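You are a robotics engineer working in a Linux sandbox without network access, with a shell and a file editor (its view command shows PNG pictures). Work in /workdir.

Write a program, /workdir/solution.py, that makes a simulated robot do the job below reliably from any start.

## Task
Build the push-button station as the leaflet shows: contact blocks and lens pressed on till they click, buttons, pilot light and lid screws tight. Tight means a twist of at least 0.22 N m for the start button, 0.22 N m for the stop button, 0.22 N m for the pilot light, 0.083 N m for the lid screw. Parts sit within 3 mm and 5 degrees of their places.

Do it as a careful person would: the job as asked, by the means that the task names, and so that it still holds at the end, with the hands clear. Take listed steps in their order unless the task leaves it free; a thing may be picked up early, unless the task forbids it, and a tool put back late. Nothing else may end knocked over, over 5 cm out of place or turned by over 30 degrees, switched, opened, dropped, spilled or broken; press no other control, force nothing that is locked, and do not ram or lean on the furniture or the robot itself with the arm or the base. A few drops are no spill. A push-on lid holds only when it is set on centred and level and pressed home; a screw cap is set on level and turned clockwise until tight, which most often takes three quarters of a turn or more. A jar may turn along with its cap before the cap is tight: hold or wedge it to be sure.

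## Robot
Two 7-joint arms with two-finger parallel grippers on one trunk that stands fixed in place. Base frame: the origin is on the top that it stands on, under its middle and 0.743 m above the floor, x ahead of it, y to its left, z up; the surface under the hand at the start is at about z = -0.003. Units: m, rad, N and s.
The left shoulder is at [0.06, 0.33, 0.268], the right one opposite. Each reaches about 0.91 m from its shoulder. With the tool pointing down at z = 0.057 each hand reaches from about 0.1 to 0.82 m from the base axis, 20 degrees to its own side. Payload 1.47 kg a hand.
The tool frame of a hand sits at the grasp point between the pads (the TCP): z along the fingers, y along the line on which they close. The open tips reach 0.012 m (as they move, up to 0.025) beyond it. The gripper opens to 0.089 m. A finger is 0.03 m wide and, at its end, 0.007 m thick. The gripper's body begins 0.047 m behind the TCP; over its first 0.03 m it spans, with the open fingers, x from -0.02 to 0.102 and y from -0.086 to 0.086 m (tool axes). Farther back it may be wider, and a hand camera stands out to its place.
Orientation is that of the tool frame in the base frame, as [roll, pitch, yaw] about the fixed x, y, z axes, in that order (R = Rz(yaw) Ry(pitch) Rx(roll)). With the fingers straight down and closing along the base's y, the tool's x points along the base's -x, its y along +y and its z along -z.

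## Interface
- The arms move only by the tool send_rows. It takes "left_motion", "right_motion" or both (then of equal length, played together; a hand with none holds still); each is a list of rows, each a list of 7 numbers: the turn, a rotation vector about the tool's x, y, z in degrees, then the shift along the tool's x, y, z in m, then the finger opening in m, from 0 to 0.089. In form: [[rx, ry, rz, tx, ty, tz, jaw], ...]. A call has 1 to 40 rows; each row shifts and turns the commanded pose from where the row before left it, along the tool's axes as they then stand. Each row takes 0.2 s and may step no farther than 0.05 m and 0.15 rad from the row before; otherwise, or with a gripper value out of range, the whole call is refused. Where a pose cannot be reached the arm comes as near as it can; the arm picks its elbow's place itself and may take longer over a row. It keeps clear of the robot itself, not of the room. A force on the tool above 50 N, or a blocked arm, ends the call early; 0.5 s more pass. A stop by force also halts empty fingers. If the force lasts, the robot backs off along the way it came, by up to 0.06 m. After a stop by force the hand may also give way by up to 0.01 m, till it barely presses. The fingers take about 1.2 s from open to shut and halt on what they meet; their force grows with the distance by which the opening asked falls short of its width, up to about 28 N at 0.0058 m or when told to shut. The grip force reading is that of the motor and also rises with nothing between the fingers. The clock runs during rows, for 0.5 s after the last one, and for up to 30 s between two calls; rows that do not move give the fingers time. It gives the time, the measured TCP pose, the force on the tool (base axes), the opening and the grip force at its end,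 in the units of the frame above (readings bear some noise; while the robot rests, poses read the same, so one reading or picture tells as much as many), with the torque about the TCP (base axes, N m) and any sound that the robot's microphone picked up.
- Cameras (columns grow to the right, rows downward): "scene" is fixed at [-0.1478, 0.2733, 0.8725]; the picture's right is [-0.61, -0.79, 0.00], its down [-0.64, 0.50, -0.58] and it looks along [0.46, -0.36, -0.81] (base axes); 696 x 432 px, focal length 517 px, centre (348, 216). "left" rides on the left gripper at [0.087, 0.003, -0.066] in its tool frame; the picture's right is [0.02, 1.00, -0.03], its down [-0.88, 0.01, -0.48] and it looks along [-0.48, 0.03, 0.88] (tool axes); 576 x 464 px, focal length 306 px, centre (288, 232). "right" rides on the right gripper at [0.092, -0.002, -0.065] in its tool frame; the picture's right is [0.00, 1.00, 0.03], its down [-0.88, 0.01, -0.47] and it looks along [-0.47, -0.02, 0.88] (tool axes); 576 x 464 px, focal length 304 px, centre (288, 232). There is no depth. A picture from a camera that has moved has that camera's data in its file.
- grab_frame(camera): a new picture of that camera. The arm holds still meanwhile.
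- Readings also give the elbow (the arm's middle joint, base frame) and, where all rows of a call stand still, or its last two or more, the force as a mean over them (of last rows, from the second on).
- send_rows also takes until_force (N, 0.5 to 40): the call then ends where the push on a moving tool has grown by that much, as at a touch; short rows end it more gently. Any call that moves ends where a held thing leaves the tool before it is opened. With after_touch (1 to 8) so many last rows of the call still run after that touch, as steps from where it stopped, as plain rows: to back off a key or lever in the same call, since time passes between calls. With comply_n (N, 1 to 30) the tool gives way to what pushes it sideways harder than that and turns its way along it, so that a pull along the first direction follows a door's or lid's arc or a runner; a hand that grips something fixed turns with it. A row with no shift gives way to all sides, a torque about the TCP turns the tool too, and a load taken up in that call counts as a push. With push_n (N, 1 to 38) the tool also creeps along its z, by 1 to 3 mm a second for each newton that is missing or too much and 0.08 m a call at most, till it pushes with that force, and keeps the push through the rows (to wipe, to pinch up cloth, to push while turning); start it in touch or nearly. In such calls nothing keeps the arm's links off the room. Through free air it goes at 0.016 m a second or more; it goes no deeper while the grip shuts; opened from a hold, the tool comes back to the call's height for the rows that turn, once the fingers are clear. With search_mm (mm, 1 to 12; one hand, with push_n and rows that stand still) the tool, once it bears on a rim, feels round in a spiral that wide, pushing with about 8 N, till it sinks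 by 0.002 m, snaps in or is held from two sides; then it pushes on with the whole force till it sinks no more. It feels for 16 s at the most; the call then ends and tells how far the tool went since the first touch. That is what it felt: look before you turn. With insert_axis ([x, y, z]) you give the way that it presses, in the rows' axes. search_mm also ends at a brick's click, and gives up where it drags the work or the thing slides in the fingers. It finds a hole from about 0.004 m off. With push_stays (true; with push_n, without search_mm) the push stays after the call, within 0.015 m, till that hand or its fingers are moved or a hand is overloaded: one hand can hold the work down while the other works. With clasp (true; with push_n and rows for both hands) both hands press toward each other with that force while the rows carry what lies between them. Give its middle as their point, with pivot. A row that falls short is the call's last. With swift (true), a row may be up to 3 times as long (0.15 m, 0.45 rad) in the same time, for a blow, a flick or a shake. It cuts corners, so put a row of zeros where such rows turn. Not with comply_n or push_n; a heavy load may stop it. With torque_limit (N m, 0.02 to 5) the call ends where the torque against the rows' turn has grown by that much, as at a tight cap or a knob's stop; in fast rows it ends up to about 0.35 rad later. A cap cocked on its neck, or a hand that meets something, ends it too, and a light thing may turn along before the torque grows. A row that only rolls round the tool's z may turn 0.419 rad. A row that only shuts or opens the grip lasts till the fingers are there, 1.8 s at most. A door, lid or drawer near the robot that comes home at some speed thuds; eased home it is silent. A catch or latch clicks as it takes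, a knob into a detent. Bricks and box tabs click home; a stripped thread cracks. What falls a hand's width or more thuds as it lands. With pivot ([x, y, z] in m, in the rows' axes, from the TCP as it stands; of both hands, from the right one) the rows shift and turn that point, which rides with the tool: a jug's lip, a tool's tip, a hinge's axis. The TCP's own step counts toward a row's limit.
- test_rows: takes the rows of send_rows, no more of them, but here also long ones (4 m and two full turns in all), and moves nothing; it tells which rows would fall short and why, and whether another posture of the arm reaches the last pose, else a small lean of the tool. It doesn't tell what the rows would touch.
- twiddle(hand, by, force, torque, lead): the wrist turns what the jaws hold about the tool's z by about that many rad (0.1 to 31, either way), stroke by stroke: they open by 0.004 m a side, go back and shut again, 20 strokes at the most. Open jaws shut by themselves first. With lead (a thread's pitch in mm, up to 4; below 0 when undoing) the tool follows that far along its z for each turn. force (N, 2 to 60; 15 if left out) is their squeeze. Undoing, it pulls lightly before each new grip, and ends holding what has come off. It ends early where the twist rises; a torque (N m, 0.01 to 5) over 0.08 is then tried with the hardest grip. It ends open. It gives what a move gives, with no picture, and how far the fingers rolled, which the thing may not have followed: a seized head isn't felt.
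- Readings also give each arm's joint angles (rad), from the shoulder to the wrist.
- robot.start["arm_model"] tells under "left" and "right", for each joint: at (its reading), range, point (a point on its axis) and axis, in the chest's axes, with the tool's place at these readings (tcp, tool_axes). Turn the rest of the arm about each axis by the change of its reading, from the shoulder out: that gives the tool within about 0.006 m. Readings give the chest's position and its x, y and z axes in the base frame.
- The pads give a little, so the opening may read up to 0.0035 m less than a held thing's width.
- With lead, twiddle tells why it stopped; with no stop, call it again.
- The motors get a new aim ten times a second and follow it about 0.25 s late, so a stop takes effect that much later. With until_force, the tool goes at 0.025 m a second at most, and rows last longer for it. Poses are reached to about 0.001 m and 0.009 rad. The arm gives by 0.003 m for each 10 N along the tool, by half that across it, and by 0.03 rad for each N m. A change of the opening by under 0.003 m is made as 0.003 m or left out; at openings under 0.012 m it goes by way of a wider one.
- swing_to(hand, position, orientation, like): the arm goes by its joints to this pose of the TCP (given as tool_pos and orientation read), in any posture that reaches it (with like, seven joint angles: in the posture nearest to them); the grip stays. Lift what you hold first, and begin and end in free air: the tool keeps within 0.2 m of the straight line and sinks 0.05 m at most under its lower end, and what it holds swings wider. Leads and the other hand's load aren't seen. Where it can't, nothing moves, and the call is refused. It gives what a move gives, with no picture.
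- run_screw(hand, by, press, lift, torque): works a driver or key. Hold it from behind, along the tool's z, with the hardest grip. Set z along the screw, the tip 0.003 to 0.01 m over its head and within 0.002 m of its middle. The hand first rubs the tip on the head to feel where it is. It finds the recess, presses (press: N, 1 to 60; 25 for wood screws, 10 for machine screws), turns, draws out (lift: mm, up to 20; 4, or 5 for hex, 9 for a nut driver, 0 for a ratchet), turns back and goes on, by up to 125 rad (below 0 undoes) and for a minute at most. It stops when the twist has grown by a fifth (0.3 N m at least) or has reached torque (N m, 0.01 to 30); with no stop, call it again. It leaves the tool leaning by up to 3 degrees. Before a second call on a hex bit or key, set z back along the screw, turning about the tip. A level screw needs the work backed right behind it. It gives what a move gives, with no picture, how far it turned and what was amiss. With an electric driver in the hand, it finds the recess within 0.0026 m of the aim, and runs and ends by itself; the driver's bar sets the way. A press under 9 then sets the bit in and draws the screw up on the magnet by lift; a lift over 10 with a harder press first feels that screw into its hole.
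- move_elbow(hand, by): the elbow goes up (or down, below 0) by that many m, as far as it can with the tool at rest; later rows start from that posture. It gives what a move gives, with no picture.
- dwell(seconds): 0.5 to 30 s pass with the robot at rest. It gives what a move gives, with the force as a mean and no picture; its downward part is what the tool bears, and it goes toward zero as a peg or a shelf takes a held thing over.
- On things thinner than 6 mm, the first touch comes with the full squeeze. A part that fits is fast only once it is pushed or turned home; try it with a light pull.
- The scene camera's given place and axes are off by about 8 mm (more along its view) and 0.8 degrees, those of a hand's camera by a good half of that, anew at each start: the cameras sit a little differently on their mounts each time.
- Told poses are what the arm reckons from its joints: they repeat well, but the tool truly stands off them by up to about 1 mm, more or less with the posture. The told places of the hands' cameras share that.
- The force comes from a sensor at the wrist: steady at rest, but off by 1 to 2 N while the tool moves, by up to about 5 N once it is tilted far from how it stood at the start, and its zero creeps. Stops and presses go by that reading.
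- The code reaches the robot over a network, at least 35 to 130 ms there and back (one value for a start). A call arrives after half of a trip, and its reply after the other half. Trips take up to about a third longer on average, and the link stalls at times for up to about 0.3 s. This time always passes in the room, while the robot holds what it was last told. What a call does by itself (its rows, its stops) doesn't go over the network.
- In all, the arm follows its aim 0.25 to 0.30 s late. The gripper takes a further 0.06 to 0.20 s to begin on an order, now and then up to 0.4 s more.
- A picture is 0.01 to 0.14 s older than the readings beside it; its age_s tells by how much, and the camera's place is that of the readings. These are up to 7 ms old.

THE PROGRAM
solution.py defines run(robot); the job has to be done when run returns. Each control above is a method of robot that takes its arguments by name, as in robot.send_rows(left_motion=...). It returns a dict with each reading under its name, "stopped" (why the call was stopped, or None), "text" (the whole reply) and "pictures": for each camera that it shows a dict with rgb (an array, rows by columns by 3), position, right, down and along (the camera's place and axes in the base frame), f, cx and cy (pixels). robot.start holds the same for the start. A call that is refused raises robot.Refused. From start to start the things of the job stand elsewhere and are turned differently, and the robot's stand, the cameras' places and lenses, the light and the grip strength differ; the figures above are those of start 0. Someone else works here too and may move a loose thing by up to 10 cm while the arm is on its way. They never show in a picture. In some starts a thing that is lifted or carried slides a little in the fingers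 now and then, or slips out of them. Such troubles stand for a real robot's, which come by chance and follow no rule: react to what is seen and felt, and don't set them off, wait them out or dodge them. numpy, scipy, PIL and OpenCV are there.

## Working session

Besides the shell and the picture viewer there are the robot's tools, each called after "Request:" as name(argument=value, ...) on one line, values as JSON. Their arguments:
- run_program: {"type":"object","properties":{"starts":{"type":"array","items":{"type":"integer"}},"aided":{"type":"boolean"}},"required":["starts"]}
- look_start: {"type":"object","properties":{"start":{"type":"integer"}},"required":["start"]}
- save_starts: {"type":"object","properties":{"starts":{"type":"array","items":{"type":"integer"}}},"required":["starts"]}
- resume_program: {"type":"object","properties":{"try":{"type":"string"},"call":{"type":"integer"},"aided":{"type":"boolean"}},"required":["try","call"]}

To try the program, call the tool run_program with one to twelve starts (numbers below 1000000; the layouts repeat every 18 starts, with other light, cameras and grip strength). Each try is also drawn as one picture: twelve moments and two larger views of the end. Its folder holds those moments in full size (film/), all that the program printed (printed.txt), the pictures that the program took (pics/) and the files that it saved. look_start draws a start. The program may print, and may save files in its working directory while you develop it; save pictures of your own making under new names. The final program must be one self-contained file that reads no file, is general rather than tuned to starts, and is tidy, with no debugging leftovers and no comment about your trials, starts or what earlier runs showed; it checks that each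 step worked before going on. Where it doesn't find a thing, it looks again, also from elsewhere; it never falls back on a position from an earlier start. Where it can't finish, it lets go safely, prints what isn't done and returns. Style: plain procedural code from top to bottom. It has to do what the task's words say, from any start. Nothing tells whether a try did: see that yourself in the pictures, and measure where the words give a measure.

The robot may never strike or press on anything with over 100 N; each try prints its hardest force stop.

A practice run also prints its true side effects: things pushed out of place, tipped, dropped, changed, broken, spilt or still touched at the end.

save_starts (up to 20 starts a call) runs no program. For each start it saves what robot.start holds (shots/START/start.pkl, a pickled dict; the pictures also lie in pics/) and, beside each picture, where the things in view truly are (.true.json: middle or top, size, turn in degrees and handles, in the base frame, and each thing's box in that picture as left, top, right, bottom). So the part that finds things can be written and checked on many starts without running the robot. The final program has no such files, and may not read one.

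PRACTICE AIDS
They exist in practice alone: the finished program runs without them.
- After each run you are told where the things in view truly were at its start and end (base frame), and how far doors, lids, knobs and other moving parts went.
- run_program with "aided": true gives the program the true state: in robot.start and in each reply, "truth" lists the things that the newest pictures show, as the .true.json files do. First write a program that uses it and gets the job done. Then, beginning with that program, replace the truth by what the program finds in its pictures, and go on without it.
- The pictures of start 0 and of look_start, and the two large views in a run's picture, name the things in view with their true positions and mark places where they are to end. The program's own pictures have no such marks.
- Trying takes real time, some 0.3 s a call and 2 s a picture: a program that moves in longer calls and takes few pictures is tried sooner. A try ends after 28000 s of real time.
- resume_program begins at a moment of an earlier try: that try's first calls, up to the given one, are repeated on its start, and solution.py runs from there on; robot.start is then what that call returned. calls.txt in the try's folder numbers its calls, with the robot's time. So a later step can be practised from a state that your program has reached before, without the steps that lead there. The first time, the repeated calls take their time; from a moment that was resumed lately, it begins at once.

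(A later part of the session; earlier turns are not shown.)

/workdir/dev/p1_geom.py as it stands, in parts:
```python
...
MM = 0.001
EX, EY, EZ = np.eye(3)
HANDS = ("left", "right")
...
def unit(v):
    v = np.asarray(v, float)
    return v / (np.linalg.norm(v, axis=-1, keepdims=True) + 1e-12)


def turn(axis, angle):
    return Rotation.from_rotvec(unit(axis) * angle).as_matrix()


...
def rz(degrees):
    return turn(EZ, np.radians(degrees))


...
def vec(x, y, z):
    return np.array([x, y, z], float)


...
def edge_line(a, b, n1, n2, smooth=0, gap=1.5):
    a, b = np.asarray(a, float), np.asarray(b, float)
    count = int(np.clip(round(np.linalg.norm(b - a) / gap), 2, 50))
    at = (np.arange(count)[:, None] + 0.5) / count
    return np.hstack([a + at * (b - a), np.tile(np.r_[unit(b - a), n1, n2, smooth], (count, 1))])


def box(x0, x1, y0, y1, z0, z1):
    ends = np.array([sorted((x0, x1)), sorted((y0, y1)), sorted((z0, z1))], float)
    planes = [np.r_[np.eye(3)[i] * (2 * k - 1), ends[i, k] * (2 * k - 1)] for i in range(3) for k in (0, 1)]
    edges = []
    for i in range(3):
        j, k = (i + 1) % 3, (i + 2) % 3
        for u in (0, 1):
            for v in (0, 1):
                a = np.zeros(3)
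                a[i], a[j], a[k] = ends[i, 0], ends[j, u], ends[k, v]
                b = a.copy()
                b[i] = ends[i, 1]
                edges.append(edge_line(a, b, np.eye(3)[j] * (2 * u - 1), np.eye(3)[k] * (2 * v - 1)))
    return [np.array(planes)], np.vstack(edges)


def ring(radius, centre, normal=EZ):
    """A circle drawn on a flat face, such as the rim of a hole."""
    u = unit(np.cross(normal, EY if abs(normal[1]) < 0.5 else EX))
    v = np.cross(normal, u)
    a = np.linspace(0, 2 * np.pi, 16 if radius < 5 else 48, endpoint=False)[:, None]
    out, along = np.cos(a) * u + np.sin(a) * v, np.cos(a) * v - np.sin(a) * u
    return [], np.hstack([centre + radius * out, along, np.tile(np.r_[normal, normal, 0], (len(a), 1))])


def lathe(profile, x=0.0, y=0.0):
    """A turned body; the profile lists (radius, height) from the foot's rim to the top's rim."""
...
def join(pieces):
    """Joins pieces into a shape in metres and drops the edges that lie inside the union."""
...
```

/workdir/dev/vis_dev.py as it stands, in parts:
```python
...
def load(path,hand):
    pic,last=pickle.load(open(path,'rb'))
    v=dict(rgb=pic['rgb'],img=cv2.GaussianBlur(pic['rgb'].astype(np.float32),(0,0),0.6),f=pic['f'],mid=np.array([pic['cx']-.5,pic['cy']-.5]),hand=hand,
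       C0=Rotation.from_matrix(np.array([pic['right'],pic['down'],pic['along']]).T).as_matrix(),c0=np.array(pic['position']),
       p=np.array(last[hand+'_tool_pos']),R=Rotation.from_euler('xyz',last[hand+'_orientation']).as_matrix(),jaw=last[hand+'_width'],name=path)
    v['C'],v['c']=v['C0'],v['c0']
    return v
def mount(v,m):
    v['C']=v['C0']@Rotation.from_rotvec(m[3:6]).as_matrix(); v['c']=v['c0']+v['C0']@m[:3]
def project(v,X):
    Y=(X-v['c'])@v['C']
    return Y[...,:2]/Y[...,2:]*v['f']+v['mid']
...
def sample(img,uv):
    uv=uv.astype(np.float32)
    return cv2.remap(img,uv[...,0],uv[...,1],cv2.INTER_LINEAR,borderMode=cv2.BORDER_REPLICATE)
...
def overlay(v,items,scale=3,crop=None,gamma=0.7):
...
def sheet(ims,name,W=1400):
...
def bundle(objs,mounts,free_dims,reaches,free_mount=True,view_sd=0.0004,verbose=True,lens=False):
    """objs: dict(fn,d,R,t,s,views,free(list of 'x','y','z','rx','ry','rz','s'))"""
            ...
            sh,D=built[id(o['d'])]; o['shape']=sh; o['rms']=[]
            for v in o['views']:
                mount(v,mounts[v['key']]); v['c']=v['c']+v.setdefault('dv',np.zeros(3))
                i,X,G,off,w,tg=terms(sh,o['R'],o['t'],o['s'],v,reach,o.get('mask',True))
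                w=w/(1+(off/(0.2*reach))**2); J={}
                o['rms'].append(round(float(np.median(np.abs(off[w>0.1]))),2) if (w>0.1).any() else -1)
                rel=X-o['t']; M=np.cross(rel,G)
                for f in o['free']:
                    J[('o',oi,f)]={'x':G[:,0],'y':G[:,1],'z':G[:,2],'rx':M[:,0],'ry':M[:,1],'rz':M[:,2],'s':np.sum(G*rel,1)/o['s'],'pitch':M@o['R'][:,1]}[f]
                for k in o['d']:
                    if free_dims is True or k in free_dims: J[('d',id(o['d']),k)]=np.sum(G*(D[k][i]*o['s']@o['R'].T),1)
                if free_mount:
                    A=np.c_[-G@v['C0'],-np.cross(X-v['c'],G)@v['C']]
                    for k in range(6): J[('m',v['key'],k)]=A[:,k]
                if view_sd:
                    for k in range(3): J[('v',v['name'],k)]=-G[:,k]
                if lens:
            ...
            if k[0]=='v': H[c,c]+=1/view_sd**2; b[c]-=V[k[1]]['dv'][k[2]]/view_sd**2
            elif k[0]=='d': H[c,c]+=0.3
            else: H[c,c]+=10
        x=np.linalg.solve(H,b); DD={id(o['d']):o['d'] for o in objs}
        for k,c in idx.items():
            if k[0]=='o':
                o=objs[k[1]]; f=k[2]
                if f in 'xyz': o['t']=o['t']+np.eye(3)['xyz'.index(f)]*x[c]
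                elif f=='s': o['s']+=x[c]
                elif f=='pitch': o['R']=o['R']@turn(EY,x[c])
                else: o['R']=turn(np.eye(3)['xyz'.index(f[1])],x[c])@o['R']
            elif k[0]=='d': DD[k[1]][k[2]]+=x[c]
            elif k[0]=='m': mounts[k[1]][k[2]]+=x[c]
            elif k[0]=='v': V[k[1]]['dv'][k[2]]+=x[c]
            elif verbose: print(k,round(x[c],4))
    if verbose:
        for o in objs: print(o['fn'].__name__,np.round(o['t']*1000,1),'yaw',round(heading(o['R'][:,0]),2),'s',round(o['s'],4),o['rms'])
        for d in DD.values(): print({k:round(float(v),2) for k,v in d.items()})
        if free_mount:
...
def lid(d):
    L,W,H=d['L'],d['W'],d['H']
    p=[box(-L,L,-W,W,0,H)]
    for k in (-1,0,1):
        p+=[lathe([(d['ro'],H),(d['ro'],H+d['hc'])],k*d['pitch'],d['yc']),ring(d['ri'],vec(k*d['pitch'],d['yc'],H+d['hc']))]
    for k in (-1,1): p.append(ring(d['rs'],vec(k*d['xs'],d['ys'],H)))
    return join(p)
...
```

View /workdir/v/a.png

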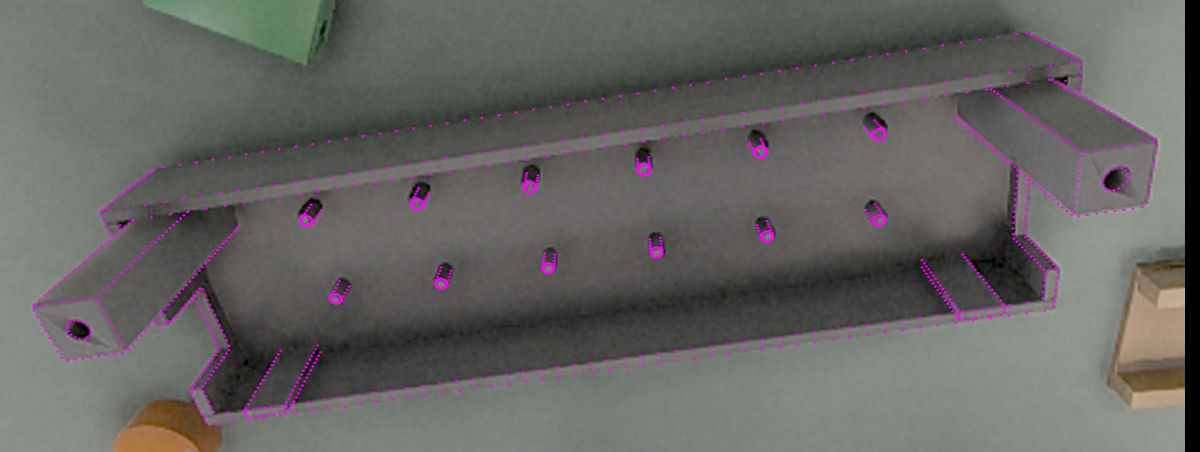

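View /workdir/v/b.png

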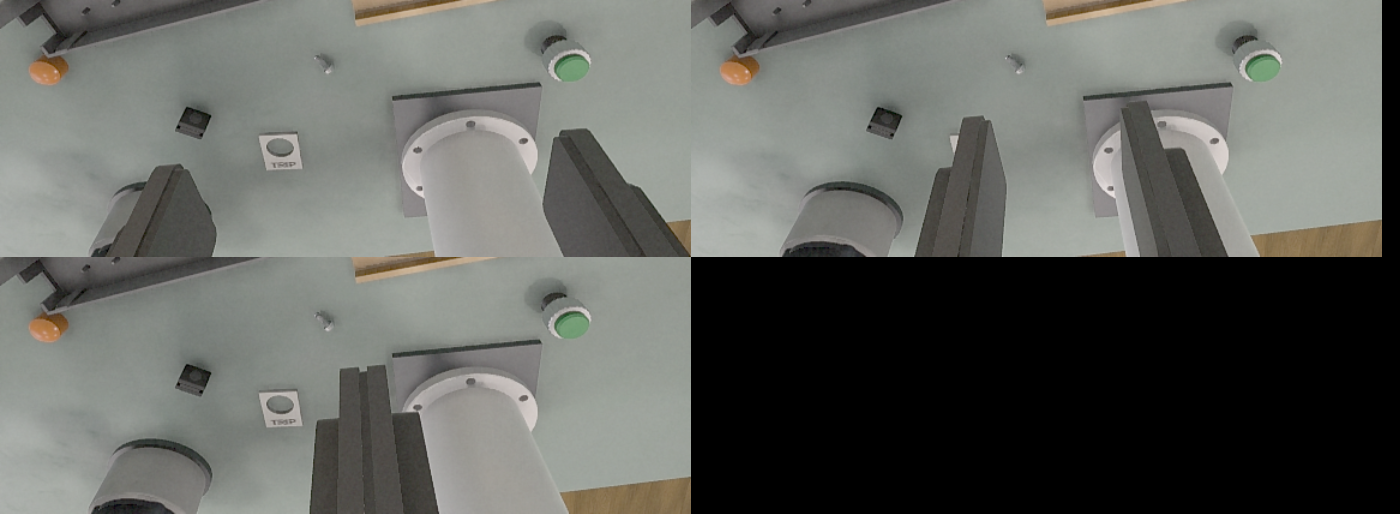

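```bash
cd /workdir/dev; python3 - <<'EOF'
s=open('p1_geom.py').read()
a=s.index('def box('); b=s.index('def ring(')
s=s[:a]+'''def box(x0, x1, y0, y1, z0, z1, fillet=0.0):
    ends = np.array([sorted((x0, x1)), sorted((y0, y1)), sorted((z0, z1))], float)
    axes = np.eye(3)
    planes = [np.r_[axes[i] * (2 * k - 1), ends[i, k] * (2 * k - 1) - 0.3 * fillet] for i in range(3) for k in (0, 1)]
    edges = []
    for i in range(3):
        j, k = (i + 1) % 3, (i + 2) % 3
        for u, v in ((0, 0), (0, 1), (1, 0), (1, 1)):
            n1, n2 = axes[j] * (2 * u - 1), axes[k] * (2 * v - 1)
            corner = axes[j] * ends[j, u] + axes[k] * ends[k, v] - fillet * (n1 + n2)
            a, b = corner + axes[i] * (ends[i, 0] + fillet), corner + axes[i] * (ends[i, 1] - fillet)
            if not fillet:
                edges.append(edge_line(a, b, n1, n2))
                continue
            fan = [n1 * np.cos(w) + n2 * np.sin(w) for w in np.linspace(0, np.pi / 2, 4)]
            for m1, m2 in zip(fan, fan[1:]):
                edges.append(edge_line(a + fillet * unit(m1 + m2), b + fillet * unit(m1 + m2), m1, m2, 1))
    return [np.array(planes)], np.vstack(edges)


'''+s[b:]
open('p1_geom.py','w').write(s)
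s=open('vis_dev.py').read()
s=s.replace("p=[box(-L,L,-W,W,0,H)]","p=[box(-L,L,-W,W,d['z0'],H,d['fil'])]")
s=s.replace("J[('o',oi,f)]=","J[('o',o.get('share',oi) if f=='s' else oi,f)]=").replace("elif f=='s': o['s']+=x[c]","""elif f=='s':
                    for oj,o2 in enumerate(objs):
                        if o2.get('share',oj)==k[1]: o2['s']+=x[c]""")
open('vis_dev.py','w').write(s)
EOF
cat > c3.py <<'EOF'
from vis_dev import *
mounts,dl,lp=pickle.load(open('c1.pkl','rb'))
_,db,bp=pickle.load(open('c2.pkl','rb'))
objs=[];k=0
dl.update(ro=13,ri=11,hc=2.5,H=34,z0=0,fil=1.5,L=100,W=29,pitch=52,xs=90.2,ys=19)
for st,s in {14:1.018,4:0.935}.items():
    for h in HANDS:
        for fn,d,pp,c in ((base,db,bp,'b'),(lid,dl,lp,'l')):
            vs=[load(f,h) for f in sorted(glob.glob(f'../runs/006_start{st}/{h}_{c}*.pkl'))]
            for v in vs: v['key']=(st,h)
            R,t,_=pp[k//2*2]; t=t.copy(); t[2]={14:-0.0055,4:-0.007}[st]
            objs.append(dict(fn=fn,d=d,R=R,t=t,s=s,views=vs,free=['x','y','z','rz'],share=k*2))
        k+=1
bundle(objs,mounts,[],[6,5,4,4,3,3],verbose=False)
fd=[k for k in {**db,**dl} if k not in ('z0',)]
bundle(objs,mounts,fd,[2,2,2,2,1,1,1,1])
for o in objs: print(np.round([v['dv']*1000 for v in o['views']],1).tolist())
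pickle.dump((mounts,db,dl,[(o['R'],o['t'],o['s']) for o in objs]),open('c3.pkl','wb'))
ims=[]
for (st,h),m in mounts.items():
    v=load(f'../runs/006_start{st}/{h}_f89.pkl',h); mount(v,m)
    print(st,h,np.round((v['c']-v['p'])@v['R']*1000,1))
    if h=='left': continue
    for n,w in (('89',44.45),('35',17.45)):
        v=load(f'../runs/006_start{st}/{h}_f{n}.pkl',h); mount(v,m)
        k=7
        for mode in (0,1):
            A,Z=np.meshgrid(np.arange(-20,20,1/k),np.arange(-30,30,1/k))
            P=np.stack([A,0*A+w,Z] if mode==0 else [0*A+15,A/2+w+5,Z],-1)*MM@v['R'].T+v['p']
            im=sample(v['rgb'],project(v,P))[:,:,::-1]; im=(255*np.clip(im/90.,0,1)**0.8).astype(np.uint8).copy()
            for z in range(-30,30,5): cv2.line(im,(0,(z+30)*k),(8,(z+30)*k),(0,255,255)); cv2.putText(im,str(z),(10,(z+30)*k+4),0,.35,(0,255,255))
            for x in range(-20,20,5): cv2.line(im,((x+20)*k,0),((x+20)*k,10),(0,255,255)); cv2.putText(im,str(x if mode==0 else x/2+5),((x+20)*k,22),0,.3,(0,255,255))
            if st==14: ims.append(im)
sheet(ims,'a',1130)
EOF
time python3 c3.py
```

```text
base [ 281.  -101.    -4.8] yaw -81.11 s 1.018 [0.18, 0.15, 0.18, 0.19, 0.19, 0.16]
lid [364.9 155.7  -4.7] yaw 89.44 s 1.018 [0.13, 0.13, 0.13, 0.16, 0.14, 0.14, 0.13, 0.25]
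base [ 280.9 -100.6   -4. ] yaw -81.22 s 1.018 [0.18, 0.14, 0.19, 0.19, 0.14, 0.15]
lid [364.2 156.   -4. ] yaw 89.33 s 1.018 [0.12, 0.16, 0.11, 0.18, 0.12, 0.1, 0.14, 0.16]
base [ 285.  -187.6   -7. ] yaw 9.18 s 0.935 [0.15, 0.17, 0.18, 0.2, 0.12, 0.15]
lid [402.6 131.9  -7. ] yaw -104.95 s 0.935 [0.14, 0.11, 0.1, 0.11, 0.09, 0.09, 0.13, 0.11]
base [ 285.2 -187.8   -7.4] yaw 9.26 s 0.935 [0.2, 0.2, 0.19, 0.16, 0.19, 0.18]
lid [402.7 131.6  -7.3] yaw -104.85 s 0.935 [0.16, 0.22, 0.22, 0.18, 0.17, 0.13, 0.14, 0.22]
{'L': 100.04, 'W': 28.92, 'H': 23.29, 'T': 2.79, 'F': 2.96, 'n0': -18.18, 'n1': 0.22, 'nz': 7.2, 'px0': 84.12, 'px1': 96.07, 'py0': 13.06, 'py1': 24.92, 'pz': 54.47, 'rs': 2.02, 'xs': 90.2, 'ys': 19.03, 'tx0': 77.19, 'tx1': 87.09, 'ty0': -25.35, 'ty1': -23.2, 'tz': 27.29, 'rp': 0.97, 'zp': 10.44, 'pitch': 26.02, 'yp': 4.03, 'sp': 10.93}
{'L': 100.14, 'W': 29.1, 'H': 33.86, 'ro': 12.87, 'ri': 10.92, 'hc': 2.56, 'pitch': 52.07, 'yc': 4.03, 'rs': 2.52, 'xs': 90.03, 'ys': 19.01, 'z0': 0.0, 'fil': 2.03}
(14, 'left') [ 1.71 -0.09  4.27] [-0.13 -0.02 -0.41]
(14, 'right') [ 1.79 -5.22  6.22] [0.43 0.42 0.33]
(4, 'left') [-2.14 -0.35  2.96] [ 0.28 -0.26 -0.01]
(4, 'right') [-2.24  4.46 11.94] [-0.16 -0.15 -0.23]
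[[0.0, -0.2, 0.2], [-0.0, 0.1, -0.1], [0.1, 0.0, -0.2], [-0.0, -0.1, 0.0], [-0.1, 0.0, 0.2], [0.1, 0.2, -0.0]]
[[0.0, 0.2, -0.2], [-0.1, -0.2, -0.2], [-0.0, 0.0, 0.1], [0.0, -0.2, -0.2], [0.0, -0.0, 0.1], [-0.0, 0.0, 0.1], [0.2, -0.1, 0.3], [-0.1, 0.2, 0.0]]
[[0.0, -0.1, 0.1], [-0.0, 0.1, 0.1], [0.0, 0.0, -0.2], [-0.1, -0.2, -0.2], [-0.1, 0.1, 0.1], [0.1, 0.1, 0.1]]
[[-0.2, -0.1, -0.2], [0.0, 0.0, -0.2], [0.1, -0.0, -0.1], [0.0, -0.1, -0.1], [0.1, 0.1, 0.3], [0.0, -0.1, 0.1], [-0.1, 0.1, -0.0], [-0.1, 0.1, 0.2]]
[[-0.0, -0.1, 0.3], [-0.1, 0.1, -0.2], [0.3, -0.1, -0.0], [-0.1, 0.1, -0.1], [-0.1, 0.2, 0.1], [-0.1, -0.1, -0.1]]
[[-0.3, -0.0, -0.1], [0.0, 0.1, -0.1], [0.4, 0.1, 0.1], [-0.0, -0.1, -0.1], [-0.0, -0.1, 0.2], [0.2, -0.0, -0.0], [0.1, -0.0, -0.1], [-0.3, 0.1, 0.2]]
[[-0.1, -0.1, 0.0], [0.1, 0.0, -0.1], [-0.2, 0.2, -0.1], [-0.0, 0.2, -0.1], [0.3, -0.1, 0.2], [-0.1, -0.2, 0.0]]
[[-0.2, 0.0, 0.2], [-0.1, 0.1, 0.1], [0.2, 0.2, 0.2], [-0.1, -0.4, -0.5], [-0.2, 0.1, 0.1], [0.2, -0.1, 0.2], [0.1, 0.2, -0.1], [0.2, -0.1, -0.1]]
14 left [ 91.4   3.2 -57.9]
14 right [ 92.6   5.2 -52.9]
4 left [ 84.7  -1.1 -57.4]
4 right [ 75.9  -0.9 -57.6]
real	0m11.362s
user	0m17.372s
sys	0m0.239s
```

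View /workdir/v/a.png

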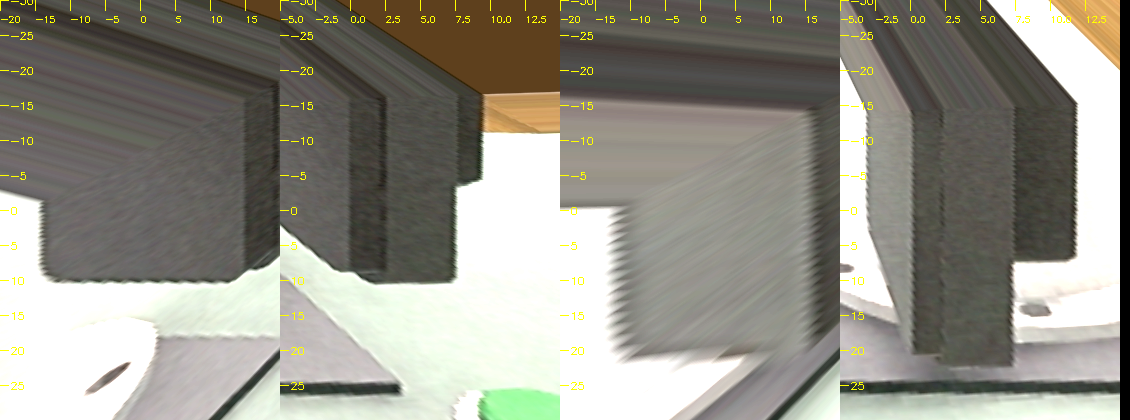

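```bash
cd /workdir/dev; cat >> vis_dev.py <<'EOF'
def finger(d):
    w,t=d['w'],d['t']
    E=[];sol=[]
    for k in (1,-1):
        Y=k*EY
        E+=[edge_line((-11,k*(w+d['y0']),t-d['pt']),(11,k*(w+d['y0']),t-d['pt']),-Y,EZ,gap=1)]
        for sx in (1,-1):
            E+=[edge_line((sx*d['px'],k*(w+d['y0']),t-40),(sx*d['px'],k*(w+d['y0']),t-5),-Y,sx*EX,gap=1)]
        E+=[edge_line((d['fx'],k*(w+d['y2']),t-15),(d['fx'],k*(w+d['y2']),t-3),Y,EX,gap=1)]
        E+=[edge_line((d['fx'],k*(w+d['y1']),t-40),(d['fx'],k*(w+d['y1']),t-4),-Y,EX,gap=1)]
        E+=[edge_line((d['fx'],k*(w+3.2),t-d['ft']),(d['fx'],k*(w+6.2),t-d['ft']),EZ,EX,gap=0.5)]
        E+=[edge_line((d['ox'],k*(w+d['y3']),t-40),(d['ox'],k*(w+d['y3']),t-19),Y,EX,gap=1)]
        sol+=box(-14,14,k*(w+.5),k*(w+6.5),t-45,t-2.5)[0]
    return join([(sol,np.vstack(E))])
EOF
cat > c4.py <<'EOF'
from vis_dev import *
mounts,db,dl,_=pickle.load(open('c3.pkl','rb'))
d0=dict(w=0,t=0,y0=0,pt=1.7,px=14.6,fx=15.5,y1=2,y2=7,ft=1.7,ox=11,y3=12)
res={}
ims=[]
for n,t in (('89',12),('70',18),('50',22),('35',23.5),('20',24.5),('10',24.7)):
    objs=[]
    for (st,h),m in mounts.items():
        v=load(f'../runs/006_start{st}/{h}_f{n}.pkl',h); v['key']=(st,h)
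        v['img']=cv2.GaussianBlur(16*np.sqrt(v['rgb'].astype(np.float32)),(0,0),0.6)
        if not objs: d={**d0,'w':v['jaw']*500,'t':t}
        objs.append(dict(fn=finger,d=d,R=v['R'],t=v['p'],s=1,views=[v],free=[],mask=False))
    M={k:m.copy() for k,m in mounts.items()}
    bundle(objs,M,['t'],[6,5,4],free_mount=False,view_sd=0,verbose=False)
    bundle(objs,M,['t','y0','px','y2','y1','y3'],[4,3,3,2,2],free_mount=False,view_sd=0.0005,verbose=False)
    bundle(objs,M,['t','y0','px','y2','y1','y3','ft','fx','ox'],[2,2,1,1],free_mount=False,view_sd=0.0005,verbose=False)
    print(n,{k:round(float(x),2) for k,x in d.items()},[o['rms'][0] for o in objs]); print('    ',[np.round(o['views'][0]['dv']@o['R']*1000,1).tolist() for o in objs])
    if n in ('89','35'):
        for o in objs[:2]: ims.append(overlay(o['views'][0],[(o['shape'],o['R'],o['t'],1,False)],1.8,gamma=.4))
sheet(ims,'a',1000)
EOF
python3 c4.py
```

```text
89 {'w': 44.5, 't': 12.74, 'y0': 0.13, 'pt': 1.7, 'px': 14.59, 'fx': 15.71, 'y1': 2.21, 'y2': 7.1, 'ft': 2.57, 'ox': 8.83, 'y3': 13.21} [0.14, 0.09, 0.09, 0.14]
     [[0.0, -0.2, 0.4], [0.1, -0.0, 0.3], [-0.1, 0.2, -0.2], [-0.1, -0.0, -0.5]]
70 {'w': 35.05, 't': 19.2, 'y0': 0.05, 'pt': 1.7, 'px': 14.57, 'fx': 15.65, 'y1': 2.15, 'y2': 7.03, 'ft': 2.5, 'ox': 7.64, 'y3': 14.04} [0.15, 0.09, 0.11, 0.17]
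     [[0.0, -0.2, 0.3], [0.2, -0.0, 0.3], [-0.2, 0.2, -0.3], [-0.1, 0.0, -0.3]]
50 {'w': 24.95, 't': 23.25, 'y0': 0.13, 'pt': 1.7, 'px': 14.58, 'fx': 15.77, 'y1': 2.18, 'y2': 7.04, 'ft': 2.73, 'ox': 7.75, 'y3': 14.05} [0.12, 0.09, 0.12, 0.19]
     [[-0.0, -0.2, 0.3], [0.2, -0.0, 0.2], [-0.1, 0.2, -0.2], [-0.1, 0.1, -0.3]]
35 {'w': 17.45, 't': 24.98, 'y0': 0.14, 'pt': 1.7, 'px': 14.6, 'fx': 15.81, 'y1': 2.16, 'y2': 7.04, 'ft': 2.76, 'ox': 7.26, 'y3': 14.23} [0.15, 0.11, 0.12, 0.17]
     [[0.0, -0.2, 0.3], [0.2, -0.1, 0.2], [-0.2, 0.2, -0.3], [-0.1, 0.1, -0.2]]
20 {'w': 9.9, 't': 25.55, 'y0': 0.17, 'pt': 1.7, 'px': 14.57, 'fx': 16.4, 'y1': 1.94, 'y2': 6.89, 'ft': 3.41, 'ox': 7.56, 'y3': 14.1} [0.16, 0.14, 0.15, 0.2]
     [[0.1, -0.1, 0.2], [0.1, -0.1, 0.2], [-0.3, 0.3, -0.2], [0.1, 0.1, -0.2]]
10 {'w': 4.95, 't': 25.12, 'y0': 0.07, 'pt': 1.7, 'px': 14.46, 'fx': 15.88, 'y1': 1.98, 'y2': 6.94, 'ft': 2.59, 'ox': 7.28, 'y3': 14.06} [0.13, 0.1, 0.14, 0.23]
     [[0.2, -0.1, 0.0], [0.0, -0.0, 0.2], [-0.3, -0.1, 0.0], [0.1, 0.1, -0.3]]
```

View /workdir/v/a.png

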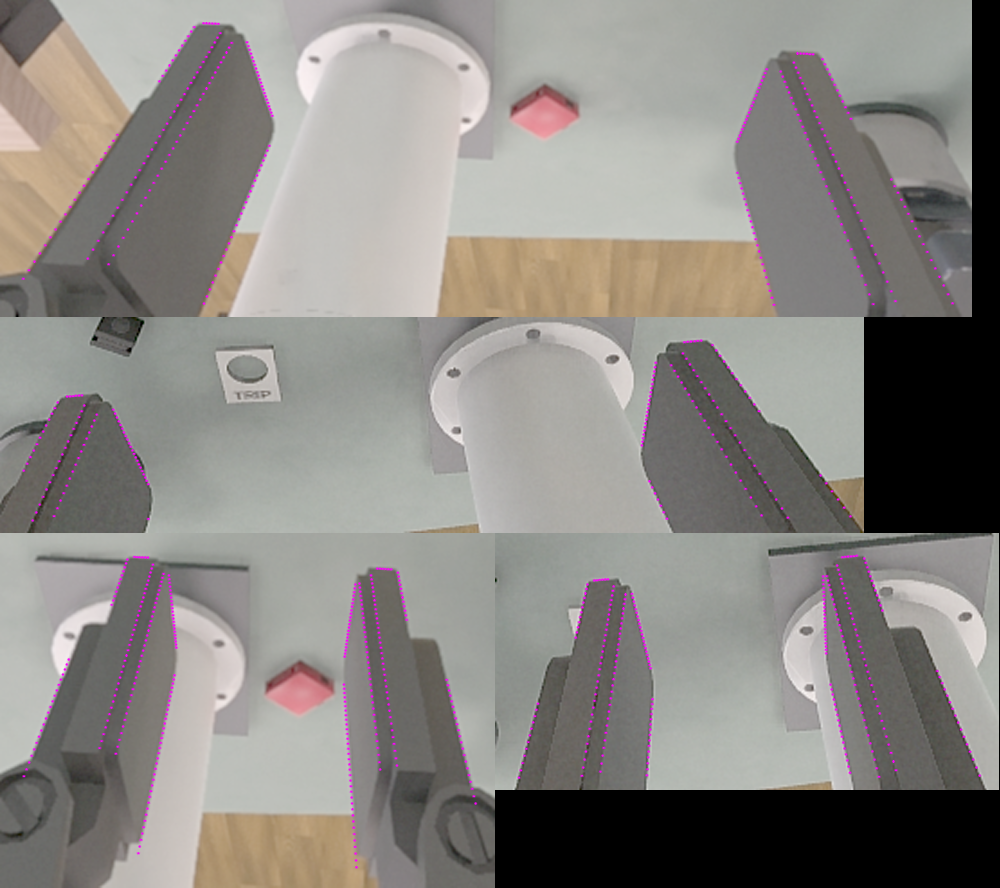

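```bash
cd /workdir/dev
cat >> vis_dev.py <<'EOF'
DF=dict(w=44.45,t=12.74,y0=0.12,pt=1.7,px=14.58,fx=15.7,y1=2.17,y2=7.05,ft=2.6,ox=7.6,y3=14.05)
def block(d):
    return join([box(-d['T'],d['T'],-d['W'],d['W'],0,d['H']),box(-d['a'],d['a'],-d['b'],d['b'],d['H'],d['H2'])]+[ring(d['rh'],vec(0,k*d['yh'],0),-EZ) for k in (1,-1)]+[ring(d['rs'],vec(0,k*d['ys'],d['H'])) for k in (1,-1)])
def grommet(d):
    return join([box(k*d['g'],k*d['T'],-d['W'],d['W'],0,d['H'],d['fil']) for k in (1,-1)]+[box(-d['g'],d['g'],-d['cw'],d['cw'],d['c0'],d['c1'])])
def plate(d):
    return join([box(-d['W'],d['W'],d['y0'],d['y1'],0,d['H']),ring(d['r'],vec(0,0,d['H']))])
def lens(d): return join([lathe([(d['r'],0),(d['r'],d['z1']),(d['r2'],d['z2']),(d['r3'],d['z3'])])])
def start(d): return join([lathe([(d['r0'],0),(d['r0'],d['z0'])]),lathe([(d['r1'],d['z0']),(d['r1'],d['z1'])]),lathe([(d['r2'],d['z1']),(d['r2'],d['z2']),(d['r3'],d['z3'])])])
def stop(d): return join([lathe([(d['r0'],0),(d['r0'],d['z0'])]),lathe([(d['r1'],d['z0']),(d['r1'],d['z1'])]),lathe([(d['rn'],d['z1']),(d['rn'],d['zn'])]),lathe([(d['r2'],d['zn']),(d['r2'],d['z2']),(d['r3'],d['z3'])])])
def screw(d): return join([lathe([(d['r0'],0),(d['r0'],d['z0'])]),lathe([(d['r1'],d['z0']),(d['r1'],d['z1']),(d['r2'],d['z2'])])])
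EOF
cat > c5.py <<'EOF'
from vis_dev import *
_,db,dl,_=pickle.load(open('c3.pkl','rb'))
db.update(H=23.4,pz=54.5)
def L(run,names,h):
    vs=[load(f'../runs/{run}_start0/{n}.pkl',h) for n in names.split()]
    for v in vs: v['key']=h
    return vs
mounts={h:np.zeros(6) for h in HANDS}
objs=[dict(fn=base,d=db,R=rz(-98),t=vec(.339,-.104,-.0025),s=.975,views=L('004','b0 b1 b2 b3 b4 b5 b6','right'),free=['x','y','z','rz']),
      dict(fn=lid,d=dl,R=rz(-158),t=vec(.373,.236,-.003),s=.975,views=L('005','l0 l1 l2 l3','left'),free=['x','y','z','rz'])]
bundle(objs,mounts,[],[12,10,8,6,5,4,3,2,2],verbose=False,view_sd=0)
for o in objs[:2]:
    v=dict(o['views'][1]); v['name']='f'+v['name']; v['dv']=np.zeros(3)
    objs.append(dict(fn=finger,d=DF,R=v['R'],t=v['p'],s=1,views=[v],free=[],mask=False))
for o in objs[:2]: o['free'].append('s')
bundle(objs,mounts,[],[4,3,2,2,1,1],view_sd=0.0002,verbose=False)
print([(o['t'],o['s'],o['rms']) for o in objs],mounts)
pickle.dump(mounts,open('m0.pkl','wb'))
EOF
python3 c5.py
cat > c6.py <<'EOF'
from vis_dev import *
mounts=pickle.load(open('m0.pkl','rb')); s=.975; Z=-.003
def L(run,names,h):
    vs=[load(f'../runs/{run}_start0/{n}.pkl',h) for n in names.split()]
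    for v in vs: v['key']=h
    return vs
def lying(head,tilt=90): return rz(head)@turn(EY,np.radians(tilt))
dk=dict(T=5.8,W=18,H=32,a=3,b=3,H2=37,rh=2,yh=11,rs=3.3,ys=11.5)
dg=dict(g=2,T=6.5,W=12,H=17.8,fil=1,cw=8.8,c0=1,c1=16)
dp=dict(W=18,y0=-31,y1=17,H=3,r=13.3)
dn=dict(r=12,z1=11,r2=8,z2=13.5,r3=2,z3=14.5)
dt=dict(r0=10.5,z0=13,r1=15.5,z1=25,r2=12,z2=30,r3=10.5,z3=31.5)
dpi=dict(r0=10.5,z0=13,r1=15.5,z1=25,r2=7.5,z2=32,r3=6.5,z3=33)
ds=dict(r0=10.5,z0=13,r1=15.5,z1=25,rn=9,zn=31,r2=19,z2=41,r3=10,z3=47)
dsc=dict(r0=2.2,z0=13,r1=4.5,z1=16.5,r2=3,z2=18)
def blk(c,hd,vs):
    R=rz(hd)@turn(EY,np.pi/2); return dict(fn=block,d=dk,R=R,t=vec(*c,Z+.0057)-R[:,2]*.018,s=s,views=vs,free=['x','y','z','rz'])
Rs=lying(100,80)
objs=[blk((.375,-.3),-17,L('004','k0 k1 k3 k4 k5','right')),blk((.477,.1),-91,L('005','k0 k1','left')),
 dict(fn=grommet,d=dg,R=rz(-97),t=vec(.334,.081,Z),s=s,views=L('005','g0 g1 g2 g3','left'),free=['x','y','rz']),
 dict(fn=grommet,d=dg,R=rz(-76),t=vec(.457,-.252,Z),s=s,views=L('005','w0 w1 w2','right'),free=['x','y','rz']),
 dict(fn=plate,d=dp,R=rz(-113),t=vec(.384,-.471,Z)+rz(-113)@EY*.007,s=s,views=L('005','d0 d1 s0 s2','right'),free=['x','y','rz']),
 dict(fn=plate,d=dp,R=rz(-119),t=vec(.262,-.249,Z)+rz(-119)@EY*.007,s=s,views=L('004','b1 b3 k3 k4','right'),free=['x','y','rz']),
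 dict(fn=lens,d=dn,R=np.eye(3),t=vec(.181,.155,Z),s=s,views=L('005','n0 n1','left'),free=['x','y']),
 dict(fn=start,d=dt,R=np.eye(3),t=vec(.209,-.556,Z),s=s,views=L('005','t0 t1','right'),free=['x','y']),
 dict(fn=start,d=dpi,R=np.eye(3),t=vec(.159,-.406,Z),s=s,views=L('005','p0 t0 t1','right'),free=['x','y']),
 dict(fn=stop,d=ds,R=Rs,t=vec(.431,-.365,.014)-Rs[:,2]*.0235,s=s,views=L('005','s0 s1 s2 d1','right'),free=['x','y','z','rz','pitch']),
]
bundle(objs,mounts,[],[8,6,5,4,3],free_mount=False,view_sd=0,verbose=False)
bundle(objs,mounts,[k for o in objs for k in o['d'] if k not in ('fil',)],[4,4,3,3,2,2,2,1,1],free_mount=False,view_sd=.0001)
print('stop tilt',np.degrees(np.arccos(objs[-1]['R'][2,2])))
sheet([overlay(o['views'][i],[(o['shape'],o['R'],o['t'],s,True)],3,gamma=.6) for o,ii in zip(objs,[(0,),(0,),(0,),(1,),(1,),(),(0,),(0,),(0,),(1,)]) for i in ii],'a')
EOF
python3 c6.py
```

```text
[(array([ 0.33981622, -0.1066215 , -0.00323522]), np.float64(0.9787347476714389), [0.27, 0.21, 0.16, 0.18, 0.19, 0.28, 0.19]), (array([ 0.37253619,  0.23642901, -0.0023019 ]), np.float64(0.973153838563167), [0.14, 0.14, 0.17, 0.17]), (array([ 0.3903, -0.1009,  0.0995]), 1, [0.27]), (array([0.3599, 0.2507, 0.1128]), 1, [0.11])] {'left': array([-0.00229829, -0.00118417, -0.00412875,  0.00120893,  0.00217762,
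        0.00297734]), 'right': array([-0.00102972, -0.00182069, -0.00084246,  0.00355876,  0.00011706,
       -0.00815772])}
block [ 357.7 -296.4    5.1] yaw -16.79 s 0.975 [0.24, 0.14, 0.3, 0.28, 0.09]
block [477.4 118.    3. ] yaw -91.29 s 0.975 [0.16, 0.12]
grommet [333.4  81.6  -3. ] yaw -97.22 s 0.975 [0.15, 0.14, 0.1, 0.14]
grommet [ 457.2 -253.8   -3. ] yaw -75.51 s 0.975 [0.17, 0.14, 0.19]
plate [ 390.2 -475.4   -3. ] yaw -113.11 s 0.975 [0.2, 0.13, 0.23, 0.26]
plate [ 268.4 -254.5   -3. ] yaw -118.88 s 0.975 [0.22, 0.25, 0.27, 0.09]
lens [181.3 154.3  -3. ] yaw 0.0 s 0.975 [0.13, 0.24]
start [ 207.9 -553.4   -3. ] yaw 0.0 s 0.975 [0.15, 0.24]
start [ 159.2 -405.3   -3. ] yaw 0.0 s 0.975 [0.13, 0.11, -1]
stop [ 435.1 -389.    10. ] yaw 99.04 s 0.975 [0.24, 0.3, 0.14, 0.26]
{'T': 5.35, 'W': 17.88, 'H': 33.06, 'a': 2.74, 'b': 2.77, 'H2': 37.07, 'rh': 2.03, 'yh': 10.92, 'rs': 3.1, 'ys': 11.53}
{'g': 1.82, 'T': 6.94, 'W': 11.9, 'H': 18.26, 'fil': 1.0, 'cw': 8.66, 'c0': -0.77, 'c1': 15.63}
{'W': 18.29, 'y0': -32.0, 'y1': 17.45, 'H': 0.69, 'r': 13.23}
{'r': 11.97, 'z1': 11.83, 'r2': 9.2, 'z2': 14.88, 'r3': 1.08, 'z3': 15.4}
{'r0': 10.03, 'z0': 11.2, 'r1': 15.21, 'z1': 22.77, 'r2': 12.55, 'z2': 29.32, 'r3': 11.29, 'z3': 32.43}
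{'r0': 10.34, 'z0': 12.99, 'r1': 15.3, 'z1': 25.07, 'r2': 6.73, 'z2': 32.33, 'r3': 6.85, 'z3': 33.9}
{'r0': 10.61, 'z0': 12.94, 'r1': 15.48, 'z1': 24.99, 'rn': 9.12, 'zn': 30.98, 'r2': 19.46, 'z2': 41.16, 'r3': 9.24, 'z3': 46.66}
stop tilt 80.02571631574851
```

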